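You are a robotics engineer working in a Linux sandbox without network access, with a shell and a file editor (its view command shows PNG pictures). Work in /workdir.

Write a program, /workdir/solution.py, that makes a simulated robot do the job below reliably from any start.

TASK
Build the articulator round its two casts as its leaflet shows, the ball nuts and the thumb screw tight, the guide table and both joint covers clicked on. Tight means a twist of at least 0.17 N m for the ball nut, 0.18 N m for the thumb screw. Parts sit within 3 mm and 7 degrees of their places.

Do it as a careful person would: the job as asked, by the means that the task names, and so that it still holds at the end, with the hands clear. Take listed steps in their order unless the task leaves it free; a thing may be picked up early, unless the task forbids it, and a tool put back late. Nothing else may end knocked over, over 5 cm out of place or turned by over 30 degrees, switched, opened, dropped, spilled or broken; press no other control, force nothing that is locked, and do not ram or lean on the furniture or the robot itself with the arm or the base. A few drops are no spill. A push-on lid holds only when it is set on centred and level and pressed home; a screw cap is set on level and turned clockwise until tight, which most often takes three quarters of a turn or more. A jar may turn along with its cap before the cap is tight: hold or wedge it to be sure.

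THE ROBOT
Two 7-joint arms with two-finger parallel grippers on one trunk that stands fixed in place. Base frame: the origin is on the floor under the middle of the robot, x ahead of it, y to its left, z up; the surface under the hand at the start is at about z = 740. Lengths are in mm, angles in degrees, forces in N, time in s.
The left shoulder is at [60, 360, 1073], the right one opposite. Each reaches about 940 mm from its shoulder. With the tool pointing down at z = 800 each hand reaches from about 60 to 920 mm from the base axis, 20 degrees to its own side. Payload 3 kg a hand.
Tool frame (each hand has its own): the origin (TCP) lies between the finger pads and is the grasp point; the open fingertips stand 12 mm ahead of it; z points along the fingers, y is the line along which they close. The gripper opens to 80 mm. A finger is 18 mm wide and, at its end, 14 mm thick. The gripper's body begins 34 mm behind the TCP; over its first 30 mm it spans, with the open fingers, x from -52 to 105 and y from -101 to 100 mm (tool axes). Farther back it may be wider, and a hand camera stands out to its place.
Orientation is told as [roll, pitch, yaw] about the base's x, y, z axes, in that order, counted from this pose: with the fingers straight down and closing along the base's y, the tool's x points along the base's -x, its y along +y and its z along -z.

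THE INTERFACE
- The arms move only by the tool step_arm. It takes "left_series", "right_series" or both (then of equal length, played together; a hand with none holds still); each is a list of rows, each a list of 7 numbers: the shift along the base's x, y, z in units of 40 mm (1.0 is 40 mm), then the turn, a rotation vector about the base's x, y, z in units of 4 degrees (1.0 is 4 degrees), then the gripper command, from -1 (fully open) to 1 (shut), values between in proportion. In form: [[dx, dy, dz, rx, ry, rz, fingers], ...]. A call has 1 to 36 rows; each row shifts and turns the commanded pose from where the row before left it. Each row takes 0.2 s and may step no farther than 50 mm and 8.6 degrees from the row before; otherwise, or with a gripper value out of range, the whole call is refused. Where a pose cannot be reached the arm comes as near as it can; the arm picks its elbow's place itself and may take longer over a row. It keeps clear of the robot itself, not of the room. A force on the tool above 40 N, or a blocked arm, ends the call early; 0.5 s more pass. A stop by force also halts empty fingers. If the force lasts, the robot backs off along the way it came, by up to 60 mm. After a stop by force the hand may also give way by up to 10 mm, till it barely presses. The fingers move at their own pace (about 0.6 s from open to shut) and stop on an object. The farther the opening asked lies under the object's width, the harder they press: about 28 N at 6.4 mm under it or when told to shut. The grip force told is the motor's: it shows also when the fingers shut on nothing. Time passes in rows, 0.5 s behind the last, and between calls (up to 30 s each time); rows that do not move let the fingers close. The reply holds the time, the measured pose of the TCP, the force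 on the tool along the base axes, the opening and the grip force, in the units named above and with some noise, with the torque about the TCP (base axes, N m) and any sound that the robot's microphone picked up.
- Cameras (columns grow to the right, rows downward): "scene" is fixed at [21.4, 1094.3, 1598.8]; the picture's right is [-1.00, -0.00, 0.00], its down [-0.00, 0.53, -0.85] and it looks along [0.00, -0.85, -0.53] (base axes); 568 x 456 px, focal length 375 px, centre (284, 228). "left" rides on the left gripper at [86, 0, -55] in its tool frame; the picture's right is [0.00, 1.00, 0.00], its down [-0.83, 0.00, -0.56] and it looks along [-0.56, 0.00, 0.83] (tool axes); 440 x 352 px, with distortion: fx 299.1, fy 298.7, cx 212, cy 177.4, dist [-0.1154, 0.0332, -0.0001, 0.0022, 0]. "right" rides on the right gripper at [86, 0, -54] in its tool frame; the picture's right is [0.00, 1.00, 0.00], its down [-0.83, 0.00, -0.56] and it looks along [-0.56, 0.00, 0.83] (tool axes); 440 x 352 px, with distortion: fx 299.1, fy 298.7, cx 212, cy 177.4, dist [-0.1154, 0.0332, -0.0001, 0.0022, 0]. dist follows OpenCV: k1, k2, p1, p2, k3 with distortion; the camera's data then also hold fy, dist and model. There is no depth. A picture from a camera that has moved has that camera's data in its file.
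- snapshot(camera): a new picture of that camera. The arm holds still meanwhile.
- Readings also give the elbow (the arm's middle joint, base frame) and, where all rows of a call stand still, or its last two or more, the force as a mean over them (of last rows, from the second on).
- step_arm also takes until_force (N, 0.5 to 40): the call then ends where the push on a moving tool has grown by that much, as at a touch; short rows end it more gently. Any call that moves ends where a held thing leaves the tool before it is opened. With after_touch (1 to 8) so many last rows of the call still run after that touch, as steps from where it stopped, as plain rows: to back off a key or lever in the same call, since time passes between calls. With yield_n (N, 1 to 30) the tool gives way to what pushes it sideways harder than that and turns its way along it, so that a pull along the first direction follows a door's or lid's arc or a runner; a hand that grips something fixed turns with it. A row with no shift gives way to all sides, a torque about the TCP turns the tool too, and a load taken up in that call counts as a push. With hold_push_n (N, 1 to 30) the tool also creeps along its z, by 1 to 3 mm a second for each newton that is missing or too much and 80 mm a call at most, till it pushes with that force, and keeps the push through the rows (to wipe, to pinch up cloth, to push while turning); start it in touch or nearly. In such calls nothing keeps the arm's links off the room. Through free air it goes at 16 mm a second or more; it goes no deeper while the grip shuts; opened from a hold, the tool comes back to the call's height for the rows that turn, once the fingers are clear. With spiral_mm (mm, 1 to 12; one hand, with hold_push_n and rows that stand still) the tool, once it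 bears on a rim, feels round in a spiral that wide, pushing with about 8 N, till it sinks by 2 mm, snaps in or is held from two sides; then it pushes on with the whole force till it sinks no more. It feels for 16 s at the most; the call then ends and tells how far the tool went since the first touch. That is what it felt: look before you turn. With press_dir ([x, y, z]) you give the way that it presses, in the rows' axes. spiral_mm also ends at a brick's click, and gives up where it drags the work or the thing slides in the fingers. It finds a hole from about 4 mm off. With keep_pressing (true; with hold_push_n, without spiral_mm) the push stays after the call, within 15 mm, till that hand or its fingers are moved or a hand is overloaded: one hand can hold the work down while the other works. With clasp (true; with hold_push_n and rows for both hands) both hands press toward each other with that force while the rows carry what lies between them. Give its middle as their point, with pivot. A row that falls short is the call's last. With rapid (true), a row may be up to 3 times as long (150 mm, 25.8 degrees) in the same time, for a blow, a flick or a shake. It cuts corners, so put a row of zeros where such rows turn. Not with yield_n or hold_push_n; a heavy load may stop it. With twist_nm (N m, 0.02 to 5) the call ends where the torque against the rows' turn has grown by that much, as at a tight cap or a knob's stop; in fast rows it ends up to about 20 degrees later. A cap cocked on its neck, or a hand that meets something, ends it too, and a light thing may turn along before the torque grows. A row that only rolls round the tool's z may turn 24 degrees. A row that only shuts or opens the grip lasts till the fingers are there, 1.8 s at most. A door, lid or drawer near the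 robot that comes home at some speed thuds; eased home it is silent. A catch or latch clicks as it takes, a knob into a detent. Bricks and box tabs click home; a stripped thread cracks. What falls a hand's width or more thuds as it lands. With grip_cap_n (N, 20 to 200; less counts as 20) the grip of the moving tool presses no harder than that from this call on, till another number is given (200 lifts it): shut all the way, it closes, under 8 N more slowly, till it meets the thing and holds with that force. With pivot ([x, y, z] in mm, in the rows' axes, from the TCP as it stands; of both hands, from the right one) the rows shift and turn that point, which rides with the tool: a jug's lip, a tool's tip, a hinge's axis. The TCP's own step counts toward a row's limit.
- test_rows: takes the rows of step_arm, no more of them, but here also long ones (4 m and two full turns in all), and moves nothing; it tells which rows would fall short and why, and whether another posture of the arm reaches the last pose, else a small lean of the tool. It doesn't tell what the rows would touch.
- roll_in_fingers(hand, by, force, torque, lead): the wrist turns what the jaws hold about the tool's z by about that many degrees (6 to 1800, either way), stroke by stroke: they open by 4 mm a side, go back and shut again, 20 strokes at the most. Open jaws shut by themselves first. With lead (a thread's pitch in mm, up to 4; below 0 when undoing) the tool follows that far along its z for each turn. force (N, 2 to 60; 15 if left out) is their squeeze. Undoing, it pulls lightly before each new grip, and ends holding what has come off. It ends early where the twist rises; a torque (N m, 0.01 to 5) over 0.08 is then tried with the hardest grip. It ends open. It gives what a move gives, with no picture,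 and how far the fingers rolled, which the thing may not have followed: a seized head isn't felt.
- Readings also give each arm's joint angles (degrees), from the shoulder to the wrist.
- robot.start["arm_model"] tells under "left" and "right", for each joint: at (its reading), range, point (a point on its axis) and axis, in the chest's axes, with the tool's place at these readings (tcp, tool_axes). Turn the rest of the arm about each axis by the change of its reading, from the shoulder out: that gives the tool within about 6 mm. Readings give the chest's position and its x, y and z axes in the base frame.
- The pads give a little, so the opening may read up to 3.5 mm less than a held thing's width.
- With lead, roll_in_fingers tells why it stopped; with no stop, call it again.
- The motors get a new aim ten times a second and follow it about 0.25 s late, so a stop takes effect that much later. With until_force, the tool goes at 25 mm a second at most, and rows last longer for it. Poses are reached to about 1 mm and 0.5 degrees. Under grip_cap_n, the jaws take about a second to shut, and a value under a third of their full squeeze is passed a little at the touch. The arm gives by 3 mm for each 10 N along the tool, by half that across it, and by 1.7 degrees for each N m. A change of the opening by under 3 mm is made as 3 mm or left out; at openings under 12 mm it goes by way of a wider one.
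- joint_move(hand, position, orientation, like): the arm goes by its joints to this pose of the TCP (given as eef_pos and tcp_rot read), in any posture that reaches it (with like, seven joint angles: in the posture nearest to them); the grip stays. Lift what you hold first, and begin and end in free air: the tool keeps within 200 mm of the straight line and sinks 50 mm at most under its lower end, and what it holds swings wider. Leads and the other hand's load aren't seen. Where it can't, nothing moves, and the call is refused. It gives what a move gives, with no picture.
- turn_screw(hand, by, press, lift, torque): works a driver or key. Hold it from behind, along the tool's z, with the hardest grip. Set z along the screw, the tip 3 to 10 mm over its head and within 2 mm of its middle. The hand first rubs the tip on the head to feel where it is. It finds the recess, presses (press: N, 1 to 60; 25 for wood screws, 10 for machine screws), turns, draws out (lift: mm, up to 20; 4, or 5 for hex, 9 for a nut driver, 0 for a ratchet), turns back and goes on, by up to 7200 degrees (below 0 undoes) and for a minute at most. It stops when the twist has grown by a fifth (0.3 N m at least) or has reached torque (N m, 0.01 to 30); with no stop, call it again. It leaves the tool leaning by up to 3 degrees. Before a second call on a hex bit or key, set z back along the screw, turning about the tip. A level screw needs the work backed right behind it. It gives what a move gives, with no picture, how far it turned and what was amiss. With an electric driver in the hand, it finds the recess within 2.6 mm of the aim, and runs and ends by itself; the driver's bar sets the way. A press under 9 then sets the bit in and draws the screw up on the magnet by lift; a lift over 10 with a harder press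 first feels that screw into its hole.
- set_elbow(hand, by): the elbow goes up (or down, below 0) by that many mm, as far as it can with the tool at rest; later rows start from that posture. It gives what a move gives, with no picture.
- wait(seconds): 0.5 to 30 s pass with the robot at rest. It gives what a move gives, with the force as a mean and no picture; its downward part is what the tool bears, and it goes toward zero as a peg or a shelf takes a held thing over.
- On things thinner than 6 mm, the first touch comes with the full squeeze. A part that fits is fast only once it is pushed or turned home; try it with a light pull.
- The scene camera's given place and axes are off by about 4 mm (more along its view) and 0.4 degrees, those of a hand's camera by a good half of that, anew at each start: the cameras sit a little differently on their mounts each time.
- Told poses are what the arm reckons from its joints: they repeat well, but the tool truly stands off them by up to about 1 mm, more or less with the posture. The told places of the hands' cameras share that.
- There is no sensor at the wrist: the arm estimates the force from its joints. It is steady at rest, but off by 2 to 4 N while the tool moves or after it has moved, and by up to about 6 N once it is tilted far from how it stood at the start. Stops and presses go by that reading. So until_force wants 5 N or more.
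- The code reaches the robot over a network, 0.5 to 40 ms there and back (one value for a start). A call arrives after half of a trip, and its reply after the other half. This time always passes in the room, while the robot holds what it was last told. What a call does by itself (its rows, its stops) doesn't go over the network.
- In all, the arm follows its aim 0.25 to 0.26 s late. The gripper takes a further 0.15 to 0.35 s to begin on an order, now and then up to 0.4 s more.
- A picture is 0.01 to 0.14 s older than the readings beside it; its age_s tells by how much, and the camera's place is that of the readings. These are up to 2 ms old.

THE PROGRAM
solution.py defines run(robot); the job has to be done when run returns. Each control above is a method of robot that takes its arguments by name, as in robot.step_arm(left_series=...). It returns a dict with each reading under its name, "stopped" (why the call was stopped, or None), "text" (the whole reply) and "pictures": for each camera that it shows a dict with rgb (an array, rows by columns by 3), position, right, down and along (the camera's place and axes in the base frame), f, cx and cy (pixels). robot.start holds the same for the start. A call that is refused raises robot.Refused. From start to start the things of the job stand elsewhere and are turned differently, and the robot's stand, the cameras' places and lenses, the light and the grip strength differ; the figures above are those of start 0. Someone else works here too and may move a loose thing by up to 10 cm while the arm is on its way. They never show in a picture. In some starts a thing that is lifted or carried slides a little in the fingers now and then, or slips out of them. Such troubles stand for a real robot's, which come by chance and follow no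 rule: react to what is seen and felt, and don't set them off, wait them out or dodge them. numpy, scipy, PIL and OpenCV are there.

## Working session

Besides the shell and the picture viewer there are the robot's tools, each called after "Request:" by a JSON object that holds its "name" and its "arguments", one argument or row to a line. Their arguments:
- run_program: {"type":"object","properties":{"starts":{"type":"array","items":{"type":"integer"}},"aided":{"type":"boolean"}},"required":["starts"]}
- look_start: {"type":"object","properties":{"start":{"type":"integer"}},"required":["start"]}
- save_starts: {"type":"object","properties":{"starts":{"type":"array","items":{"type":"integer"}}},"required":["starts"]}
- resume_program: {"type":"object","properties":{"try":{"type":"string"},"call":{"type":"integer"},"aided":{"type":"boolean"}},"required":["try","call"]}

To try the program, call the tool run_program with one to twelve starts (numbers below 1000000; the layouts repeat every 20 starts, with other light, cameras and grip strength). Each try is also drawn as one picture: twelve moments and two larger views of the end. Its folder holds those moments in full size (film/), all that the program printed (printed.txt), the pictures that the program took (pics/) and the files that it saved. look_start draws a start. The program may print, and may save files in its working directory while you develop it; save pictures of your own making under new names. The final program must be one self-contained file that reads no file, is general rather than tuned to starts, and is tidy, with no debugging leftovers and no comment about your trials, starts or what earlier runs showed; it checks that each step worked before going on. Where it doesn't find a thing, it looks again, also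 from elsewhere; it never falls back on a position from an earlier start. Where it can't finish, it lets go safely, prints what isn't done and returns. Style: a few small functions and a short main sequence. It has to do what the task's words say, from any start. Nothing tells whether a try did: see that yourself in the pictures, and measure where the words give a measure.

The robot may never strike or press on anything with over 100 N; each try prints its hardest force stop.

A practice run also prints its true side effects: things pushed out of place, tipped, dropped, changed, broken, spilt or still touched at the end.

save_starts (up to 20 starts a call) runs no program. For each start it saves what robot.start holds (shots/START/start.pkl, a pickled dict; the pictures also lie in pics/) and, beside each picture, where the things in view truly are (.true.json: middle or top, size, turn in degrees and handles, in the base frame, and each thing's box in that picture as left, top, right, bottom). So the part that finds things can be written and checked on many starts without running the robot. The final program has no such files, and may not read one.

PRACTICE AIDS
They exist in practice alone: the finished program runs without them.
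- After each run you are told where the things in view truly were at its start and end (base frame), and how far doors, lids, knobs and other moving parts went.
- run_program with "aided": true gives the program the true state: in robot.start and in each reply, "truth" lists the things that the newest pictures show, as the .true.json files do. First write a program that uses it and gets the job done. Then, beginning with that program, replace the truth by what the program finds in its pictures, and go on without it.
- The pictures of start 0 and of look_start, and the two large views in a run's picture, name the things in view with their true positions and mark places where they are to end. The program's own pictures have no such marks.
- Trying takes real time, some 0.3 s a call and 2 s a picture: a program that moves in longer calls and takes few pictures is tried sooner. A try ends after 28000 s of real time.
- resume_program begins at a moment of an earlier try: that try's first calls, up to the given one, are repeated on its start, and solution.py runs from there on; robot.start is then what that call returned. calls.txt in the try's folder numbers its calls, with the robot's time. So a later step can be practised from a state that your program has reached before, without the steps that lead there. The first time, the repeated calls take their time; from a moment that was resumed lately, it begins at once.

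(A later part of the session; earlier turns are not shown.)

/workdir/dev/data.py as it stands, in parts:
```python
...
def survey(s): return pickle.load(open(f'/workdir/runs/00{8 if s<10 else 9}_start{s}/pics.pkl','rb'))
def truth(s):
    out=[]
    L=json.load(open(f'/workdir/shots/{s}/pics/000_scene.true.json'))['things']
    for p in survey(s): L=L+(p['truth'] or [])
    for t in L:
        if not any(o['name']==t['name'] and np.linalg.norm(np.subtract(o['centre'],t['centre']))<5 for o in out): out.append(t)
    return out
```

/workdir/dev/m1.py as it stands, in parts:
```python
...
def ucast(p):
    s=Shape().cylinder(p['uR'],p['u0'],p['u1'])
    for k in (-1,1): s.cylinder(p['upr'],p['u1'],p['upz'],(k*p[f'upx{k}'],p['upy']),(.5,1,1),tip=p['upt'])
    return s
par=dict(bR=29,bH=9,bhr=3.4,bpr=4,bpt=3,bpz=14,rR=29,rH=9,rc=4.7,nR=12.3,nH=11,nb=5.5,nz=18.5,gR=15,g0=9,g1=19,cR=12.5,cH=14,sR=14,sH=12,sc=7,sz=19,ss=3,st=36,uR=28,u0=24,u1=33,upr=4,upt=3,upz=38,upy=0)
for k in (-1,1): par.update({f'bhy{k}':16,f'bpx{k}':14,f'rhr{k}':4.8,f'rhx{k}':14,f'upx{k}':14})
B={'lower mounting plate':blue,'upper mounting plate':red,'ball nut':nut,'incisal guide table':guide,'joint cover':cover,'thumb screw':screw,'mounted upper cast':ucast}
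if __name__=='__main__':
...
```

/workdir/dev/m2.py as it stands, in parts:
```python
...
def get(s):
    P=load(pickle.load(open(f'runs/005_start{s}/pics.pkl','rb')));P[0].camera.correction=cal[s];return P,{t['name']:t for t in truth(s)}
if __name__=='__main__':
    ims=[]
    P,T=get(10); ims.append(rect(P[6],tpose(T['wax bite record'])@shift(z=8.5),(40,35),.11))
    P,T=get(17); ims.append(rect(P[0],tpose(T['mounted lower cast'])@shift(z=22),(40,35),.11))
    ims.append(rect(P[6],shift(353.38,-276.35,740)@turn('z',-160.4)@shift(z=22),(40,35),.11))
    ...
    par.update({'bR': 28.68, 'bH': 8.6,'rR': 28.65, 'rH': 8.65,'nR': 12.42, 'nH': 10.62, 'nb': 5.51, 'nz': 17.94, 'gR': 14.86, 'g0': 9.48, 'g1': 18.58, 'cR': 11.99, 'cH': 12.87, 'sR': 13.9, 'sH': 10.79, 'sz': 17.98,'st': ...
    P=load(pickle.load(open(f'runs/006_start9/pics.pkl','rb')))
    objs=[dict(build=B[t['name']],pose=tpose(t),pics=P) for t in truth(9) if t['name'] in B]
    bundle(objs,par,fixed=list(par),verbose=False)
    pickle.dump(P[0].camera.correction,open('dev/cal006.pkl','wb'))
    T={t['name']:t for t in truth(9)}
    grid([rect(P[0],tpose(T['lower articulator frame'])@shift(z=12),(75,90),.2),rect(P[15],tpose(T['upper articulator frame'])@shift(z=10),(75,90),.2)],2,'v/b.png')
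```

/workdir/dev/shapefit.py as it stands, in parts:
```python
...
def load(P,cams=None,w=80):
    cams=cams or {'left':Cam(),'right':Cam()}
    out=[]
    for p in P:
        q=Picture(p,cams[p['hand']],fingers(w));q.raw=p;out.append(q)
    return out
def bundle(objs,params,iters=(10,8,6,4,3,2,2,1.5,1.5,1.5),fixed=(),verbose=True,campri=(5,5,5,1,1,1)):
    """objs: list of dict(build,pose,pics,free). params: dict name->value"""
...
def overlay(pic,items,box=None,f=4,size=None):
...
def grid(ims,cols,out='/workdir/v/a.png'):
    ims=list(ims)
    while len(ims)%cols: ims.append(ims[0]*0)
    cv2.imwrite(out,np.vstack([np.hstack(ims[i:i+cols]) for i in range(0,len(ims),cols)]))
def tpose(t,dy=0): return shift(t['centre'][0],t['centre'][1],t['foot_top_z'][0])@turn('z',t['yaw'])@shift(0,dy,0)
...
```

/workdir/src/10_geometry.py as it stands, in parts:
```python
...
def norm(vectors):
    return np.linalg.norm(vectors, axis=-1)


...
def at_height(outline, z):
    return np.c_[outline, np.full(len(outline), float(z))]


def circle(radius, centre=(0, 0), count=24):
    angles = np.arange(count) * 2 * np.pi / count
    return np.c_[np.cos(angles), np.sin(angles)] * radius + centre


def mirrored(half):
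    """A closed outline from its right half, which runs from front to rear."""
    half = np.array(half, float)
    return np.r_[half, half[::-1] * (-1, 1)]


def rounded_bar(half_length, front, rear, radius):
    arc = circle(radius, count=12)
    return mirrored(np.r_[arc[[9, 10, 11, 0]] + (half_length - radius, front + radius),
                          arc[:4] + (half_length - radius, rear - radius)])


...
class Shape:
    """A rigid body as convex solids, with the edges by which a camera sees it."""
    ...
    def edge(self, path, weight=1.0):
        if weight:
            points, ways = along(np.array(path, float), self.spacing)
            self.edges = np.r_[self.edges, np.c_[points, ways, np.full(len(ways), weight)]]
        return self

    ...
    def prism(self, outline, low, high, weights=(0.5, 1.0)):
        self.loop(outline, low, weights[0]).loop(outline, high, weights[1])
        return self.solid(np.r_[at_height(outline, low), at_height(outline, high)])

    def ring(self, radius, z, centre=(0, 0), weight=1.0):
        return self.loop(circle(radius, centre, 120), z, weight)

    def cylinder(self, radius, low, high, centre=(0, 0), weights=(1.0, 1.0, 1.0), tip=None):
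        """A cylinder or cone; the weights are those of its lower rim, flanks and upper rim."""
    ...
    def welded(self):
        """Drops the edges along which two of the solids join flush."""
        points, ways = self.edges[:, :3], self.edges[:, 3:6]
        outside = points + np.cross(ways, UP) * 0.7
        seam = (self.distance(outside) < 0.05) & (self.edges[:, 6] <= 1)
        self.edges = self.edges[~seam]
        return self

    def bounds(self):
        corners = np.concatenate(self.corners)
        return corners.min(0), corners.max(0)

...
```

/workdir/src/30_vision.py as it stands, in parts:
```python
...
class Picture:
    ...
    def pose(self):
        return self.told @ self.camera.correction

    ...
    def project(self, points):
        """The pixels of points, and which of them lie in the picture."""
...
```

View /workdir/v/a.png

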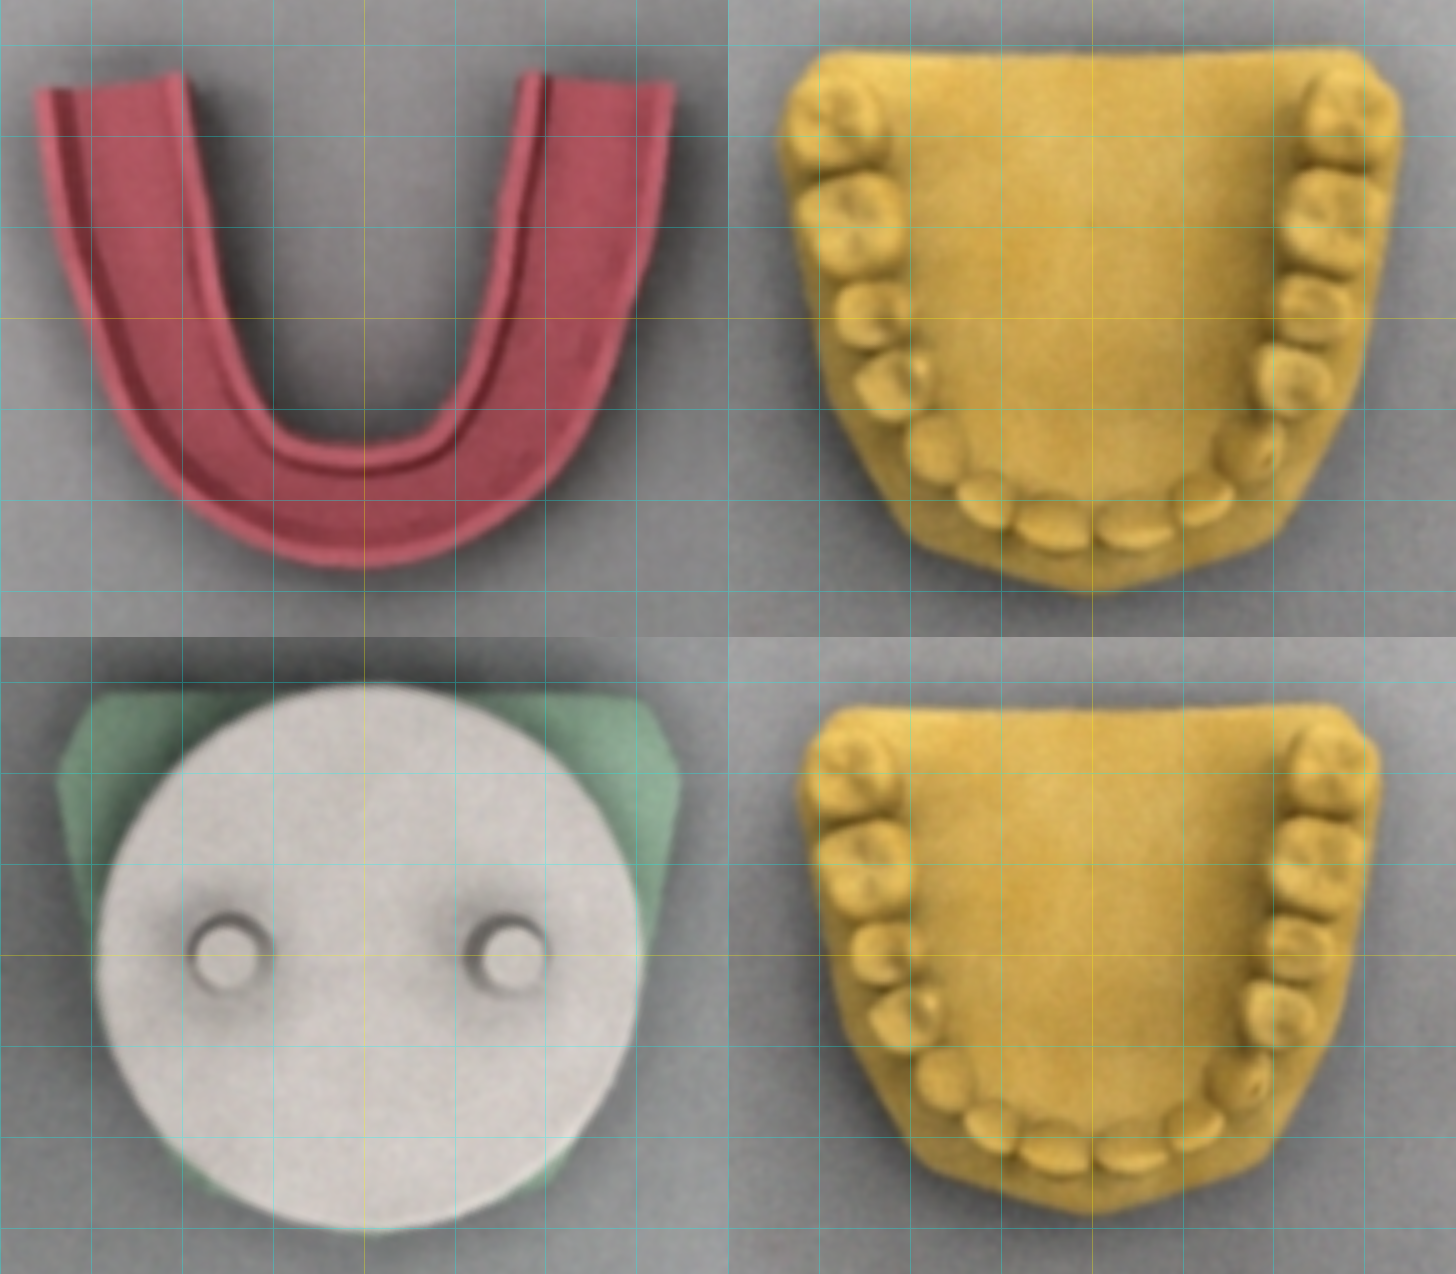

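View /workdir/v/b.png

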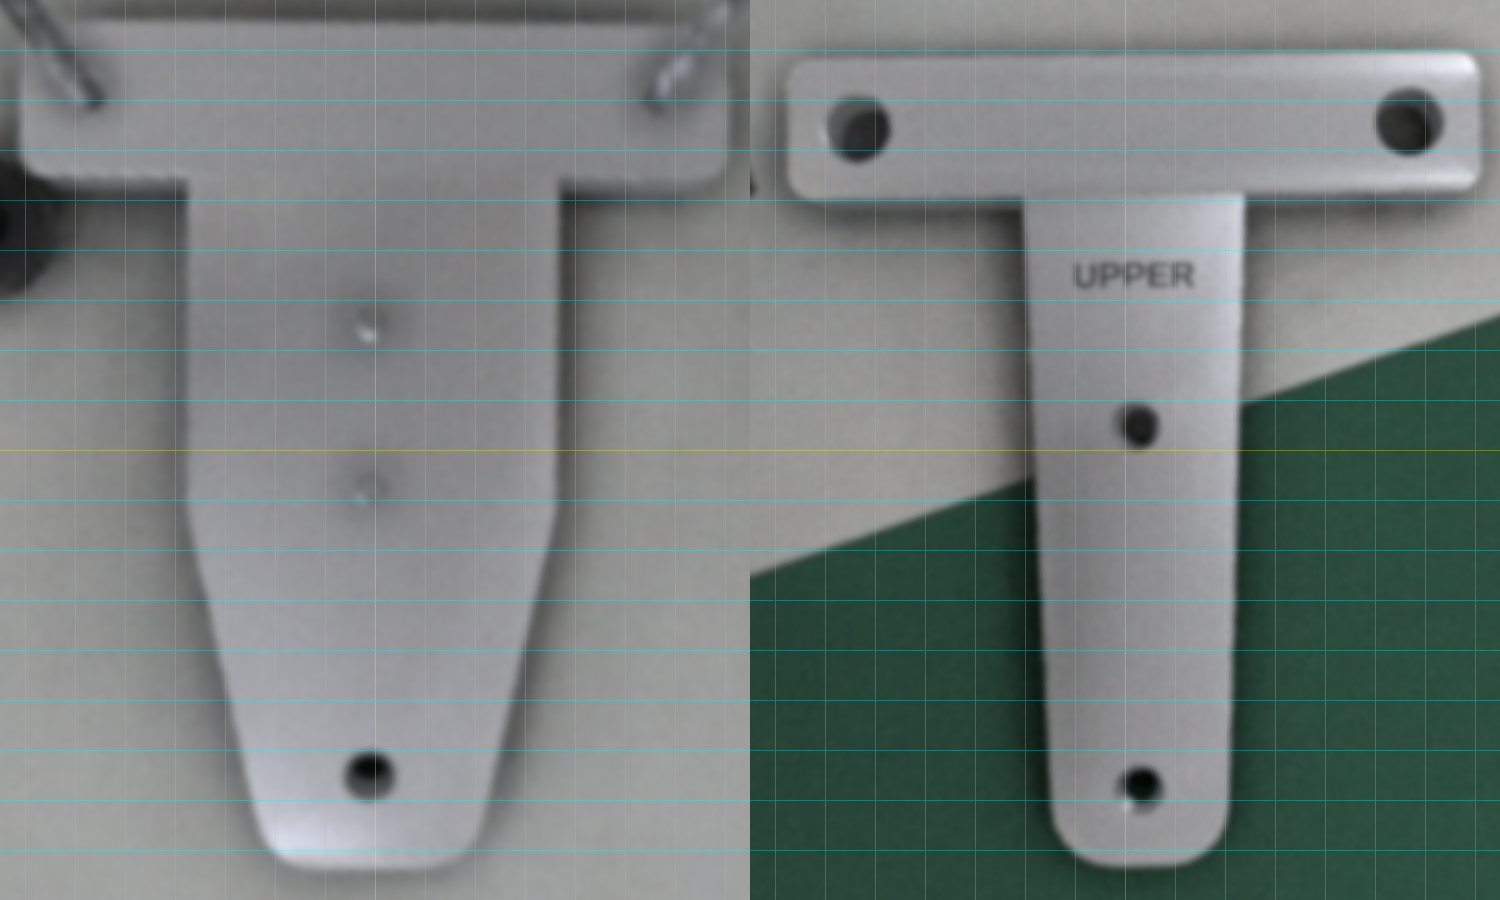

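```bash
cd /workdir; cat > dev/m3.py <<'E'
from m2 import *
par.update({'bR': 28.68, 'bH': 8.6, 'bhr': 3.19, 'bpr': 4.34, 'bpt': 2.85, 'bpz': 13.86, 'rR': 28.65, 'rH': 8.65, 'rc': 4.55, 'nR': 12.42, 'nH': 10.62, 'nb': 5.51, 'nz': 17.94, 'gR': 14.86, 'g0': 9.48, 'g1': 18.58, 'cR': 11.99, 'cH': 12.87, 'sR': 13.9, 'sH': 10.79, 'sc': 7.01, 'sz': 17.98, 'ss': 3.02, 'st': 35.09, 'uR': 27.74, 'u0': 23.89, 'u1': 32.34, 'upr': 4.26, 'upt': 2.87, 'upz': 37.95,'rhr1':4.65,'rhr-1':4.65})
fixed=list(par)
def poly(p,n,k): return [(p[f'{n}{i}x'],p[f'{n}{i}y']) for i in range(k)]
def setpoly(n,L):
    for i,(x,y) in enumerate(L): par[f'{n}{i}x']=x;par[f'{n}{i}y']=y
def lframe(p):
    s=Shape(2).prism(rounded_bar(p['lx'],p['ly0'],p['ly1'],p['lr']),0,p['lH']).prism(mirrored(poly(p,'ln',4)+[(p['ln3x'],50)]),0,p['lH']).welded()
    s.ring(p['lhr'],p['lH'],(0,p['lhy']),2)
    for k in (-1,1):
        s.cylinder(p['lpr'],p['lH'],p['lpz'],(k*p['lpx'],p['lpy']),(0,.7,.5)).cylinder(p['lqr'],p['lH'],p['lqz'],(0,k*16),(.3,.3,.3),tip=p['lqt'])
    return s
par.update(lx=69,ly0=45,ly1=75,lr=6,lH=14,lhr=5,lhy=-72,lpr=3,lpz=102,lpx=55,lpy=60,lqr=3,lqz=20,lqt=2.5);setpoly('ln',[(11,-90),(17,-88),(21,-82),(36.3,-18)]);fixed+=['lhy']
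def uframe(p):
    s=Shape(2).prism(rounded_bar(p['fx'],p['fy0'],p['fy1'],p['fr']),0,p['fH']).prism(mirrored(poly(p,'fn',4)),0,p['fH']).welded()
    s.ring(p['fhr'],p['fH'],(0,p['fhy']),2).ring(p['fcr'],p['fH'],(0,0),2)
    for k in (-1,1): s.ring(p['fpr'],p['fH'],(k*p['fpx'],p['fpy']),2)
    return s
par.update(fx=69,fy0=46,fy1=74,fr=6,fH=10,fhr=4.7,fhy=-72,fcr=4.6,fpr=6.7,fpx=55,fpy=60);setpoly('fn',[(7,-87),(14.5,-84),(17.5,-76),(22,50)]);fixed+=['fn3y']
def bar(p):
    s=Shape(2).prism(rounded_bar(p['xx'],-p['xy'],p['xy'],p['xr']),0,p['xH'])
    for k in (-1,1): s.ring(p['xhr'],p['xH'],(k*p['xhx'],0),2)
    return s
par.update(xx=67,xy=11,xr=6,xH=10,xhr=4.5,xhx=55)
def pillar(p): return Shape().cylinder(p['pR'],0,p['pH']).ring(p['pi'],p['pH'],weight=.5)
par.update(pR=9,pH=66,pi=4.5)
def pin(p): return Shape().cylinder(p['iR'],p['i0'],p['i1']).cylinder(p['ir'],22,p['i0'],weights=(0,.5,0))
par.update(iR=7.5,i0=104,i1=120,ir=2.5)
def cbase(p): return mirrored([(1,p['cf'])]+poly(p,'cb',4))
par['cf']=-30;setpoly('cb',[(19.5,-24),(29,-8),(33.8,20.5),(29.5,28.5)])
def lcast(p):
    s=Shape().cylinder(p['kR'],0,p['k0'],weights=(1,.5,0)).prism(cbase(p),p['k0'],p['k1'],(1,.6))
    arch=[(0,-22),(11,-19),(20,-8),(25,10),(27,21)]
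    for k in (-1,1):
        for a,b in zip(arch,arch[1:]): s.prism(np.r_[circle(4.5,(k*a[0],a[1]),6),circle(4.5,(k*b[0],b[1]),6)],22,33.5,(0,0))
    return s
par.update(kR=28,k0=9.5,k1=23)
def ucast2(p): return ucast(p).prism(cbase(p),p['j0'],p['j1'],(.4,1))
par.update(j0=10,j1=23.5)
def wax(p):
    o=np.array([(0,p['wo'])]+poly(p,'wa',7));i=np.array([(0,p['wi'])]+poly(p,'wb',7));s=Shape()
    for k in (-1,1):
        for z,w in ((0,1),(p['wH'],1)):
            s.edge(at_height(o*(k,1),z),w).edge(at_height(i*(k,1),z),w)
        for a in range(7): s.prism(np.r_[o[a:a+2],i[a:a+2]]*(k,1),0,p['wH'],(0,0))
        s.edge(at_height(np.array([o[-1],i[-1]])*(k,1),p['wm']),1)
    return s
par.update(wo=-27.2,wi=-13.7,wH=8.7,wm=5.5)
setpoly('wa',[(7,-26.2),(14,-23),(22,-17),(26.5,-10),(29.5,-2),(33,10),(35,25.3)]);setpoly('wb',[(3.5,-13.4),(7,-12.3),(9.8,-9.5),(12.3,-5),(14,1),(15.8,12),(18.3,27)])
fixed+=['wa0x','wa1x','wa2y','wa3y','wa4y','wa5y','wb0x','wb1x','wb2y','wb3y','wb4y','wb5y','wo','ln0x','ln1y','ln2y','fn0x','fn1y','fn2y']
B.update({'lower articulator frame':lframe,'upper articulator frame':uframe,'articulator crossbar':bar,'articulator pillar':pillar,'incisal pin':pin,'mounted lower cast':lcast,'mounted upper cast':ucast2,'wax bite record':wax})
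DY={'lower articulator frame':7.5,'upper articulator frame':6.5}
if __name__=='__main__':
    objs=[]
    def add(P,s,ok):
        for t in truth(s):
            if t['name'] in B and ok(t) and t['tilt'] in (0,1,180): objs.append(dict(build=B[t['name']],pose=tpose(t,DY.get(t['name'],0)),pics=P,free=(30,30,.01,2,2,30) if t['tilt']==1 else ON_BENCH))
    for s in (10,17,16): add(get(s)[0],s,lambda t:t['centre'][0]<500)
    P=load(pickle.load(open(f'runs/006_start9/pics.pkl','rb')));P[0].camera.correction=pickle.load(open('dev/cal006.pkl','rb'))
    add(P[:7],9,lambda t:'lower art' in t['name']);add(P[8:],9,lambda t:'lower art' in t['name']);add(P,9,lambda t:'lower art' not in t['name'])
    for s in (2,8):
        P=load([p for p in survey(s) if p['hand']=='right']);add(P,s,lambda t:t['centre'][1]<50)
    import io,contextlib
    bundle(objs,par,fixed=fixed,iters=(8,5,4,3,2,2,1.5,1.5),verbose=False)
    print({k:round(float(v),1) for k,v in par.items() if k not in fixed})
    ims=[];seen=set()
    for o in objs:
        if o['build'] in seen or o['build'] in (blue,red,nut,guide,cover,screw): continue
        seen.add(o['build'])
        L=sorted(o['pics'],key=lambda p:norm(p.project(o['pose'][:3,3]+UP*o['shape'].bounds()[1][2]/2)[0]-(212,177))+.5*norm(p.pose[:3,3]-o['pose'][:3,3]))
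        ims+=[overlay(p,[(o['shape'],o['pose'])],size=380) for p in L[1:3]]
    grid(ims,4)
E
time python3 dev/m3.py
```

```text
{'lx': 69.0, 'ly0': 44.8, 'ly1': 75.0, 'lr': 5.2, 'lH': 16.4, 'lhr': 4.4, 'lpr': 2.8, 'lpz': 102.2, 'lpx': 54.9, 'lpy': 60.1, 'lqr': 2.8, 'lqz': 21.7, 'lqt': 2.7, 'ln0y': -89.7, 'ln1x': 17.2, 'ln2x': 21.8, 'ln3x': 36.0, 'ln3y': -19.5, 'fx': 69.1, 'fy0': 45.8, 'fy1': 73.8, 'fr': 5.3, 'fH': 9.7, 'fhr': 4.4, 'fhy': -72.3, 'fcr': 4.4, 'fpr': 6.4, 'fpx': 55.0, 'fpy': 60.0, 'fn0y': -87.5, 'fn1x': 14.5, 'fn2x': 17.7, 'fn3x': 22.2, 'xx': 67.1, 'xy': 11.1, 'xr': 7.4, 'xH': 9.8, 'xhr': 3.9, 'xhx': 55.2, 'pR': 8.5, 'pH': 65.7, 'pi': 4.1, 'iR': 7.4, 'i0': 105.0, 'i1': 119.2, 'ir': 2.9, 'cf': -30.5, 'cb0x': 19.7, 'cb0y': -24.8, 'cb1x': 29.0, 'cb1y': -8.4, 'cb2x': 34.3, 'cb2y': 20.2, 'cb3x': 29.9, 'cb3y': 28.8, 'kR': 27.4, 'k0': 11.0, 'k1': 22.4, 'j0': 10.9, 'j1': 22.6, 'wi': -13.9, 'wH': 8.7, 'wm': 5.6, 'wa0y': -26.2, 'wa1y': -23.4, 'wa2x': 22.1, 'wa3x': 26.5, 'wa4x': 29.2, 'wa5x': 33.2, 'wa6x': 35.3, 'wa6y': 25.7, 'wb0y': -13.6, 'wb1y': -12.7, 'wb2x': 10.0, 'wb3x': 12.1, 'wb4x': 14.2, 'wb5x': 16.1, 'wb6x': 18.8, 'wb6y': 27.3}
real	0m35.049s
user	1m8.253s
sys	0m0.432s
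```

View /workdir/v/a.png

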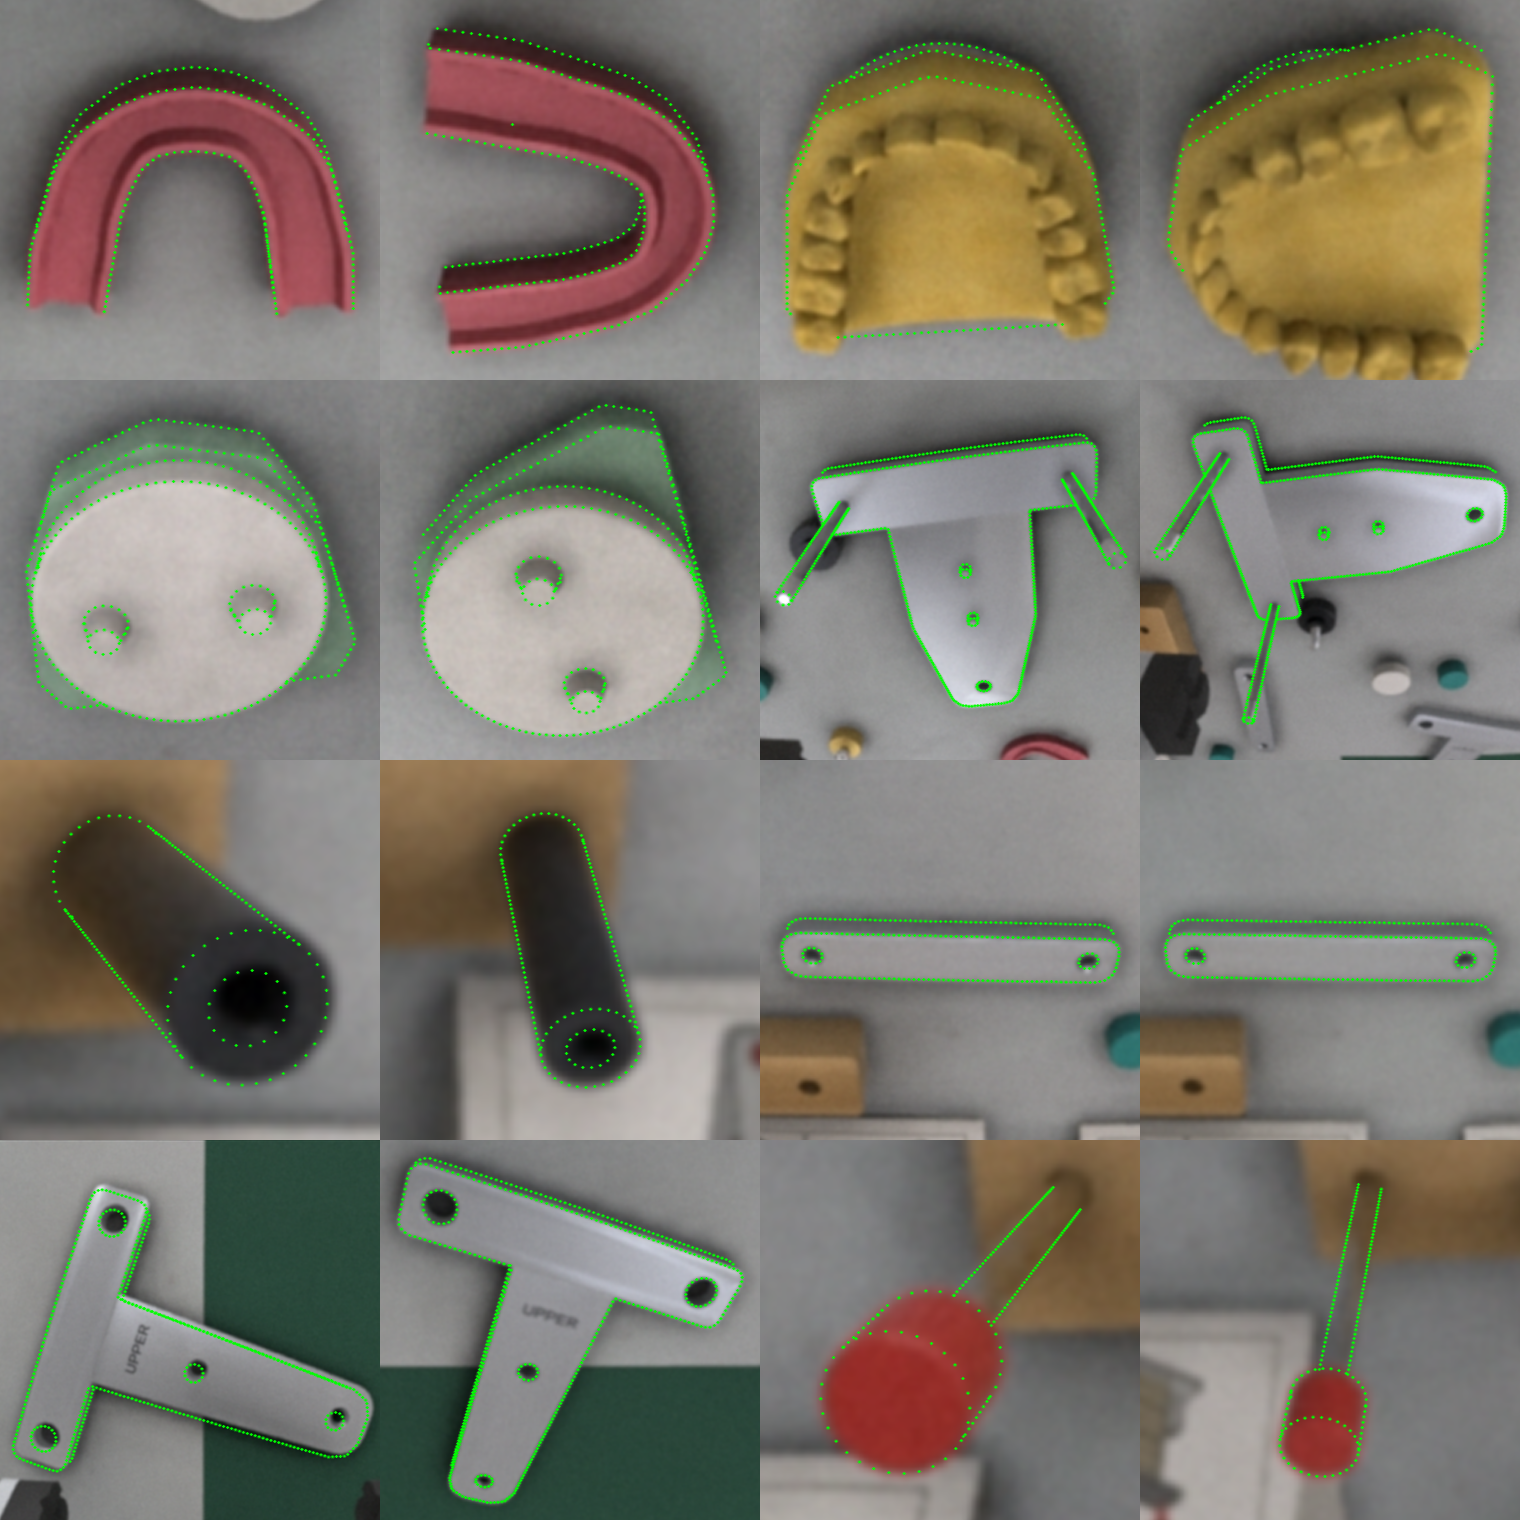

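```bash
cd /workdir && ls -la . src dev
```

```text
.:
total 48
drwxr-xr-x  9 agent agent 4096 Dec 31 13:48 .
drwxr-xr-x 22 root  root  4096 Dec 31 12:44 ..
drwxr-xr-x  2 agent agent 4096 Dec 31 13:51 dev
drwxr-xr-x  2 agent agent 4096 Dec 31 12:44 pics
drwxr-xr-x 32 agent agent 4096 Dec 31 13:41 runs
drwxr-xr-x 22 agent agent 4096 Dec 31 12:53 shots
-rw-r--r--  1 agent agent 2393 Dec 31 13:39 solution.py
drwxr-xr-x  2 agent agent 4096 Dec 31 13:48 src
drwxr-xr-x  3 agent agent 4096 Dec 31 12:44 start0
-rw-r--r--  1 agent agent  516 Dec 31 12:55 tab.py
drwxr-xr-x  2 agent agent 4096 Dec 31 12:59 v

dev:
total 60
drwxr-xr-x 2 agent agent 4096 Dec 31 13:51 .
drwxr-xr-x 9 agent agent 4096 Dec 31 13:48 ..
-rw-r--r-- 1 agent agent  608 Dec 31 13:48 cal005.pkl
-rw-r--r-- 1 agent agent  278 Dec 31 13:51 cal006.pkl
-rw-r--r-- 1 agent agent  449 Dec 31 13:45 data.py
-rw-r--r-- 1 agent agent 1267 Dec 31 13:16 geo.py
-rw-r--r-- 1 agent agent 2157 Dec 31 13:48 m1.py
-rw-r--r-- 1 agent agent 1374 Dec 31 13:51 m2.py
-rw-r--r-- 1 agent agent 5083 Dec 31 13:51 m3.py
-rw-r--r-- 1 agent agent 1367 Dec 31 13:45 mosaic.py
-rw-r--r-- 1 agent agent 5412 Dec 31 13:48 shapefit.py
-rw-r--r-- 1 agent agent  754 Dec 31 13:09 sheet.py
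-rw-r--r-- 1 agent agent 1615 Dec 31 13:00 xlib.py

src:
total 24
drwxr-xr-x 2 agent agent 4096 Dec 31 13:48 .
drwxr-xr-x 9 agent agent 4096 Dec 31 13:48 ..
-rw-r--r-- 1 agent agent 7554 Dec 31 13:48 10_geometry.py
-rw-r--r-- 1 agent agent 6892 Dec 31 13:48 30_vision.py
```

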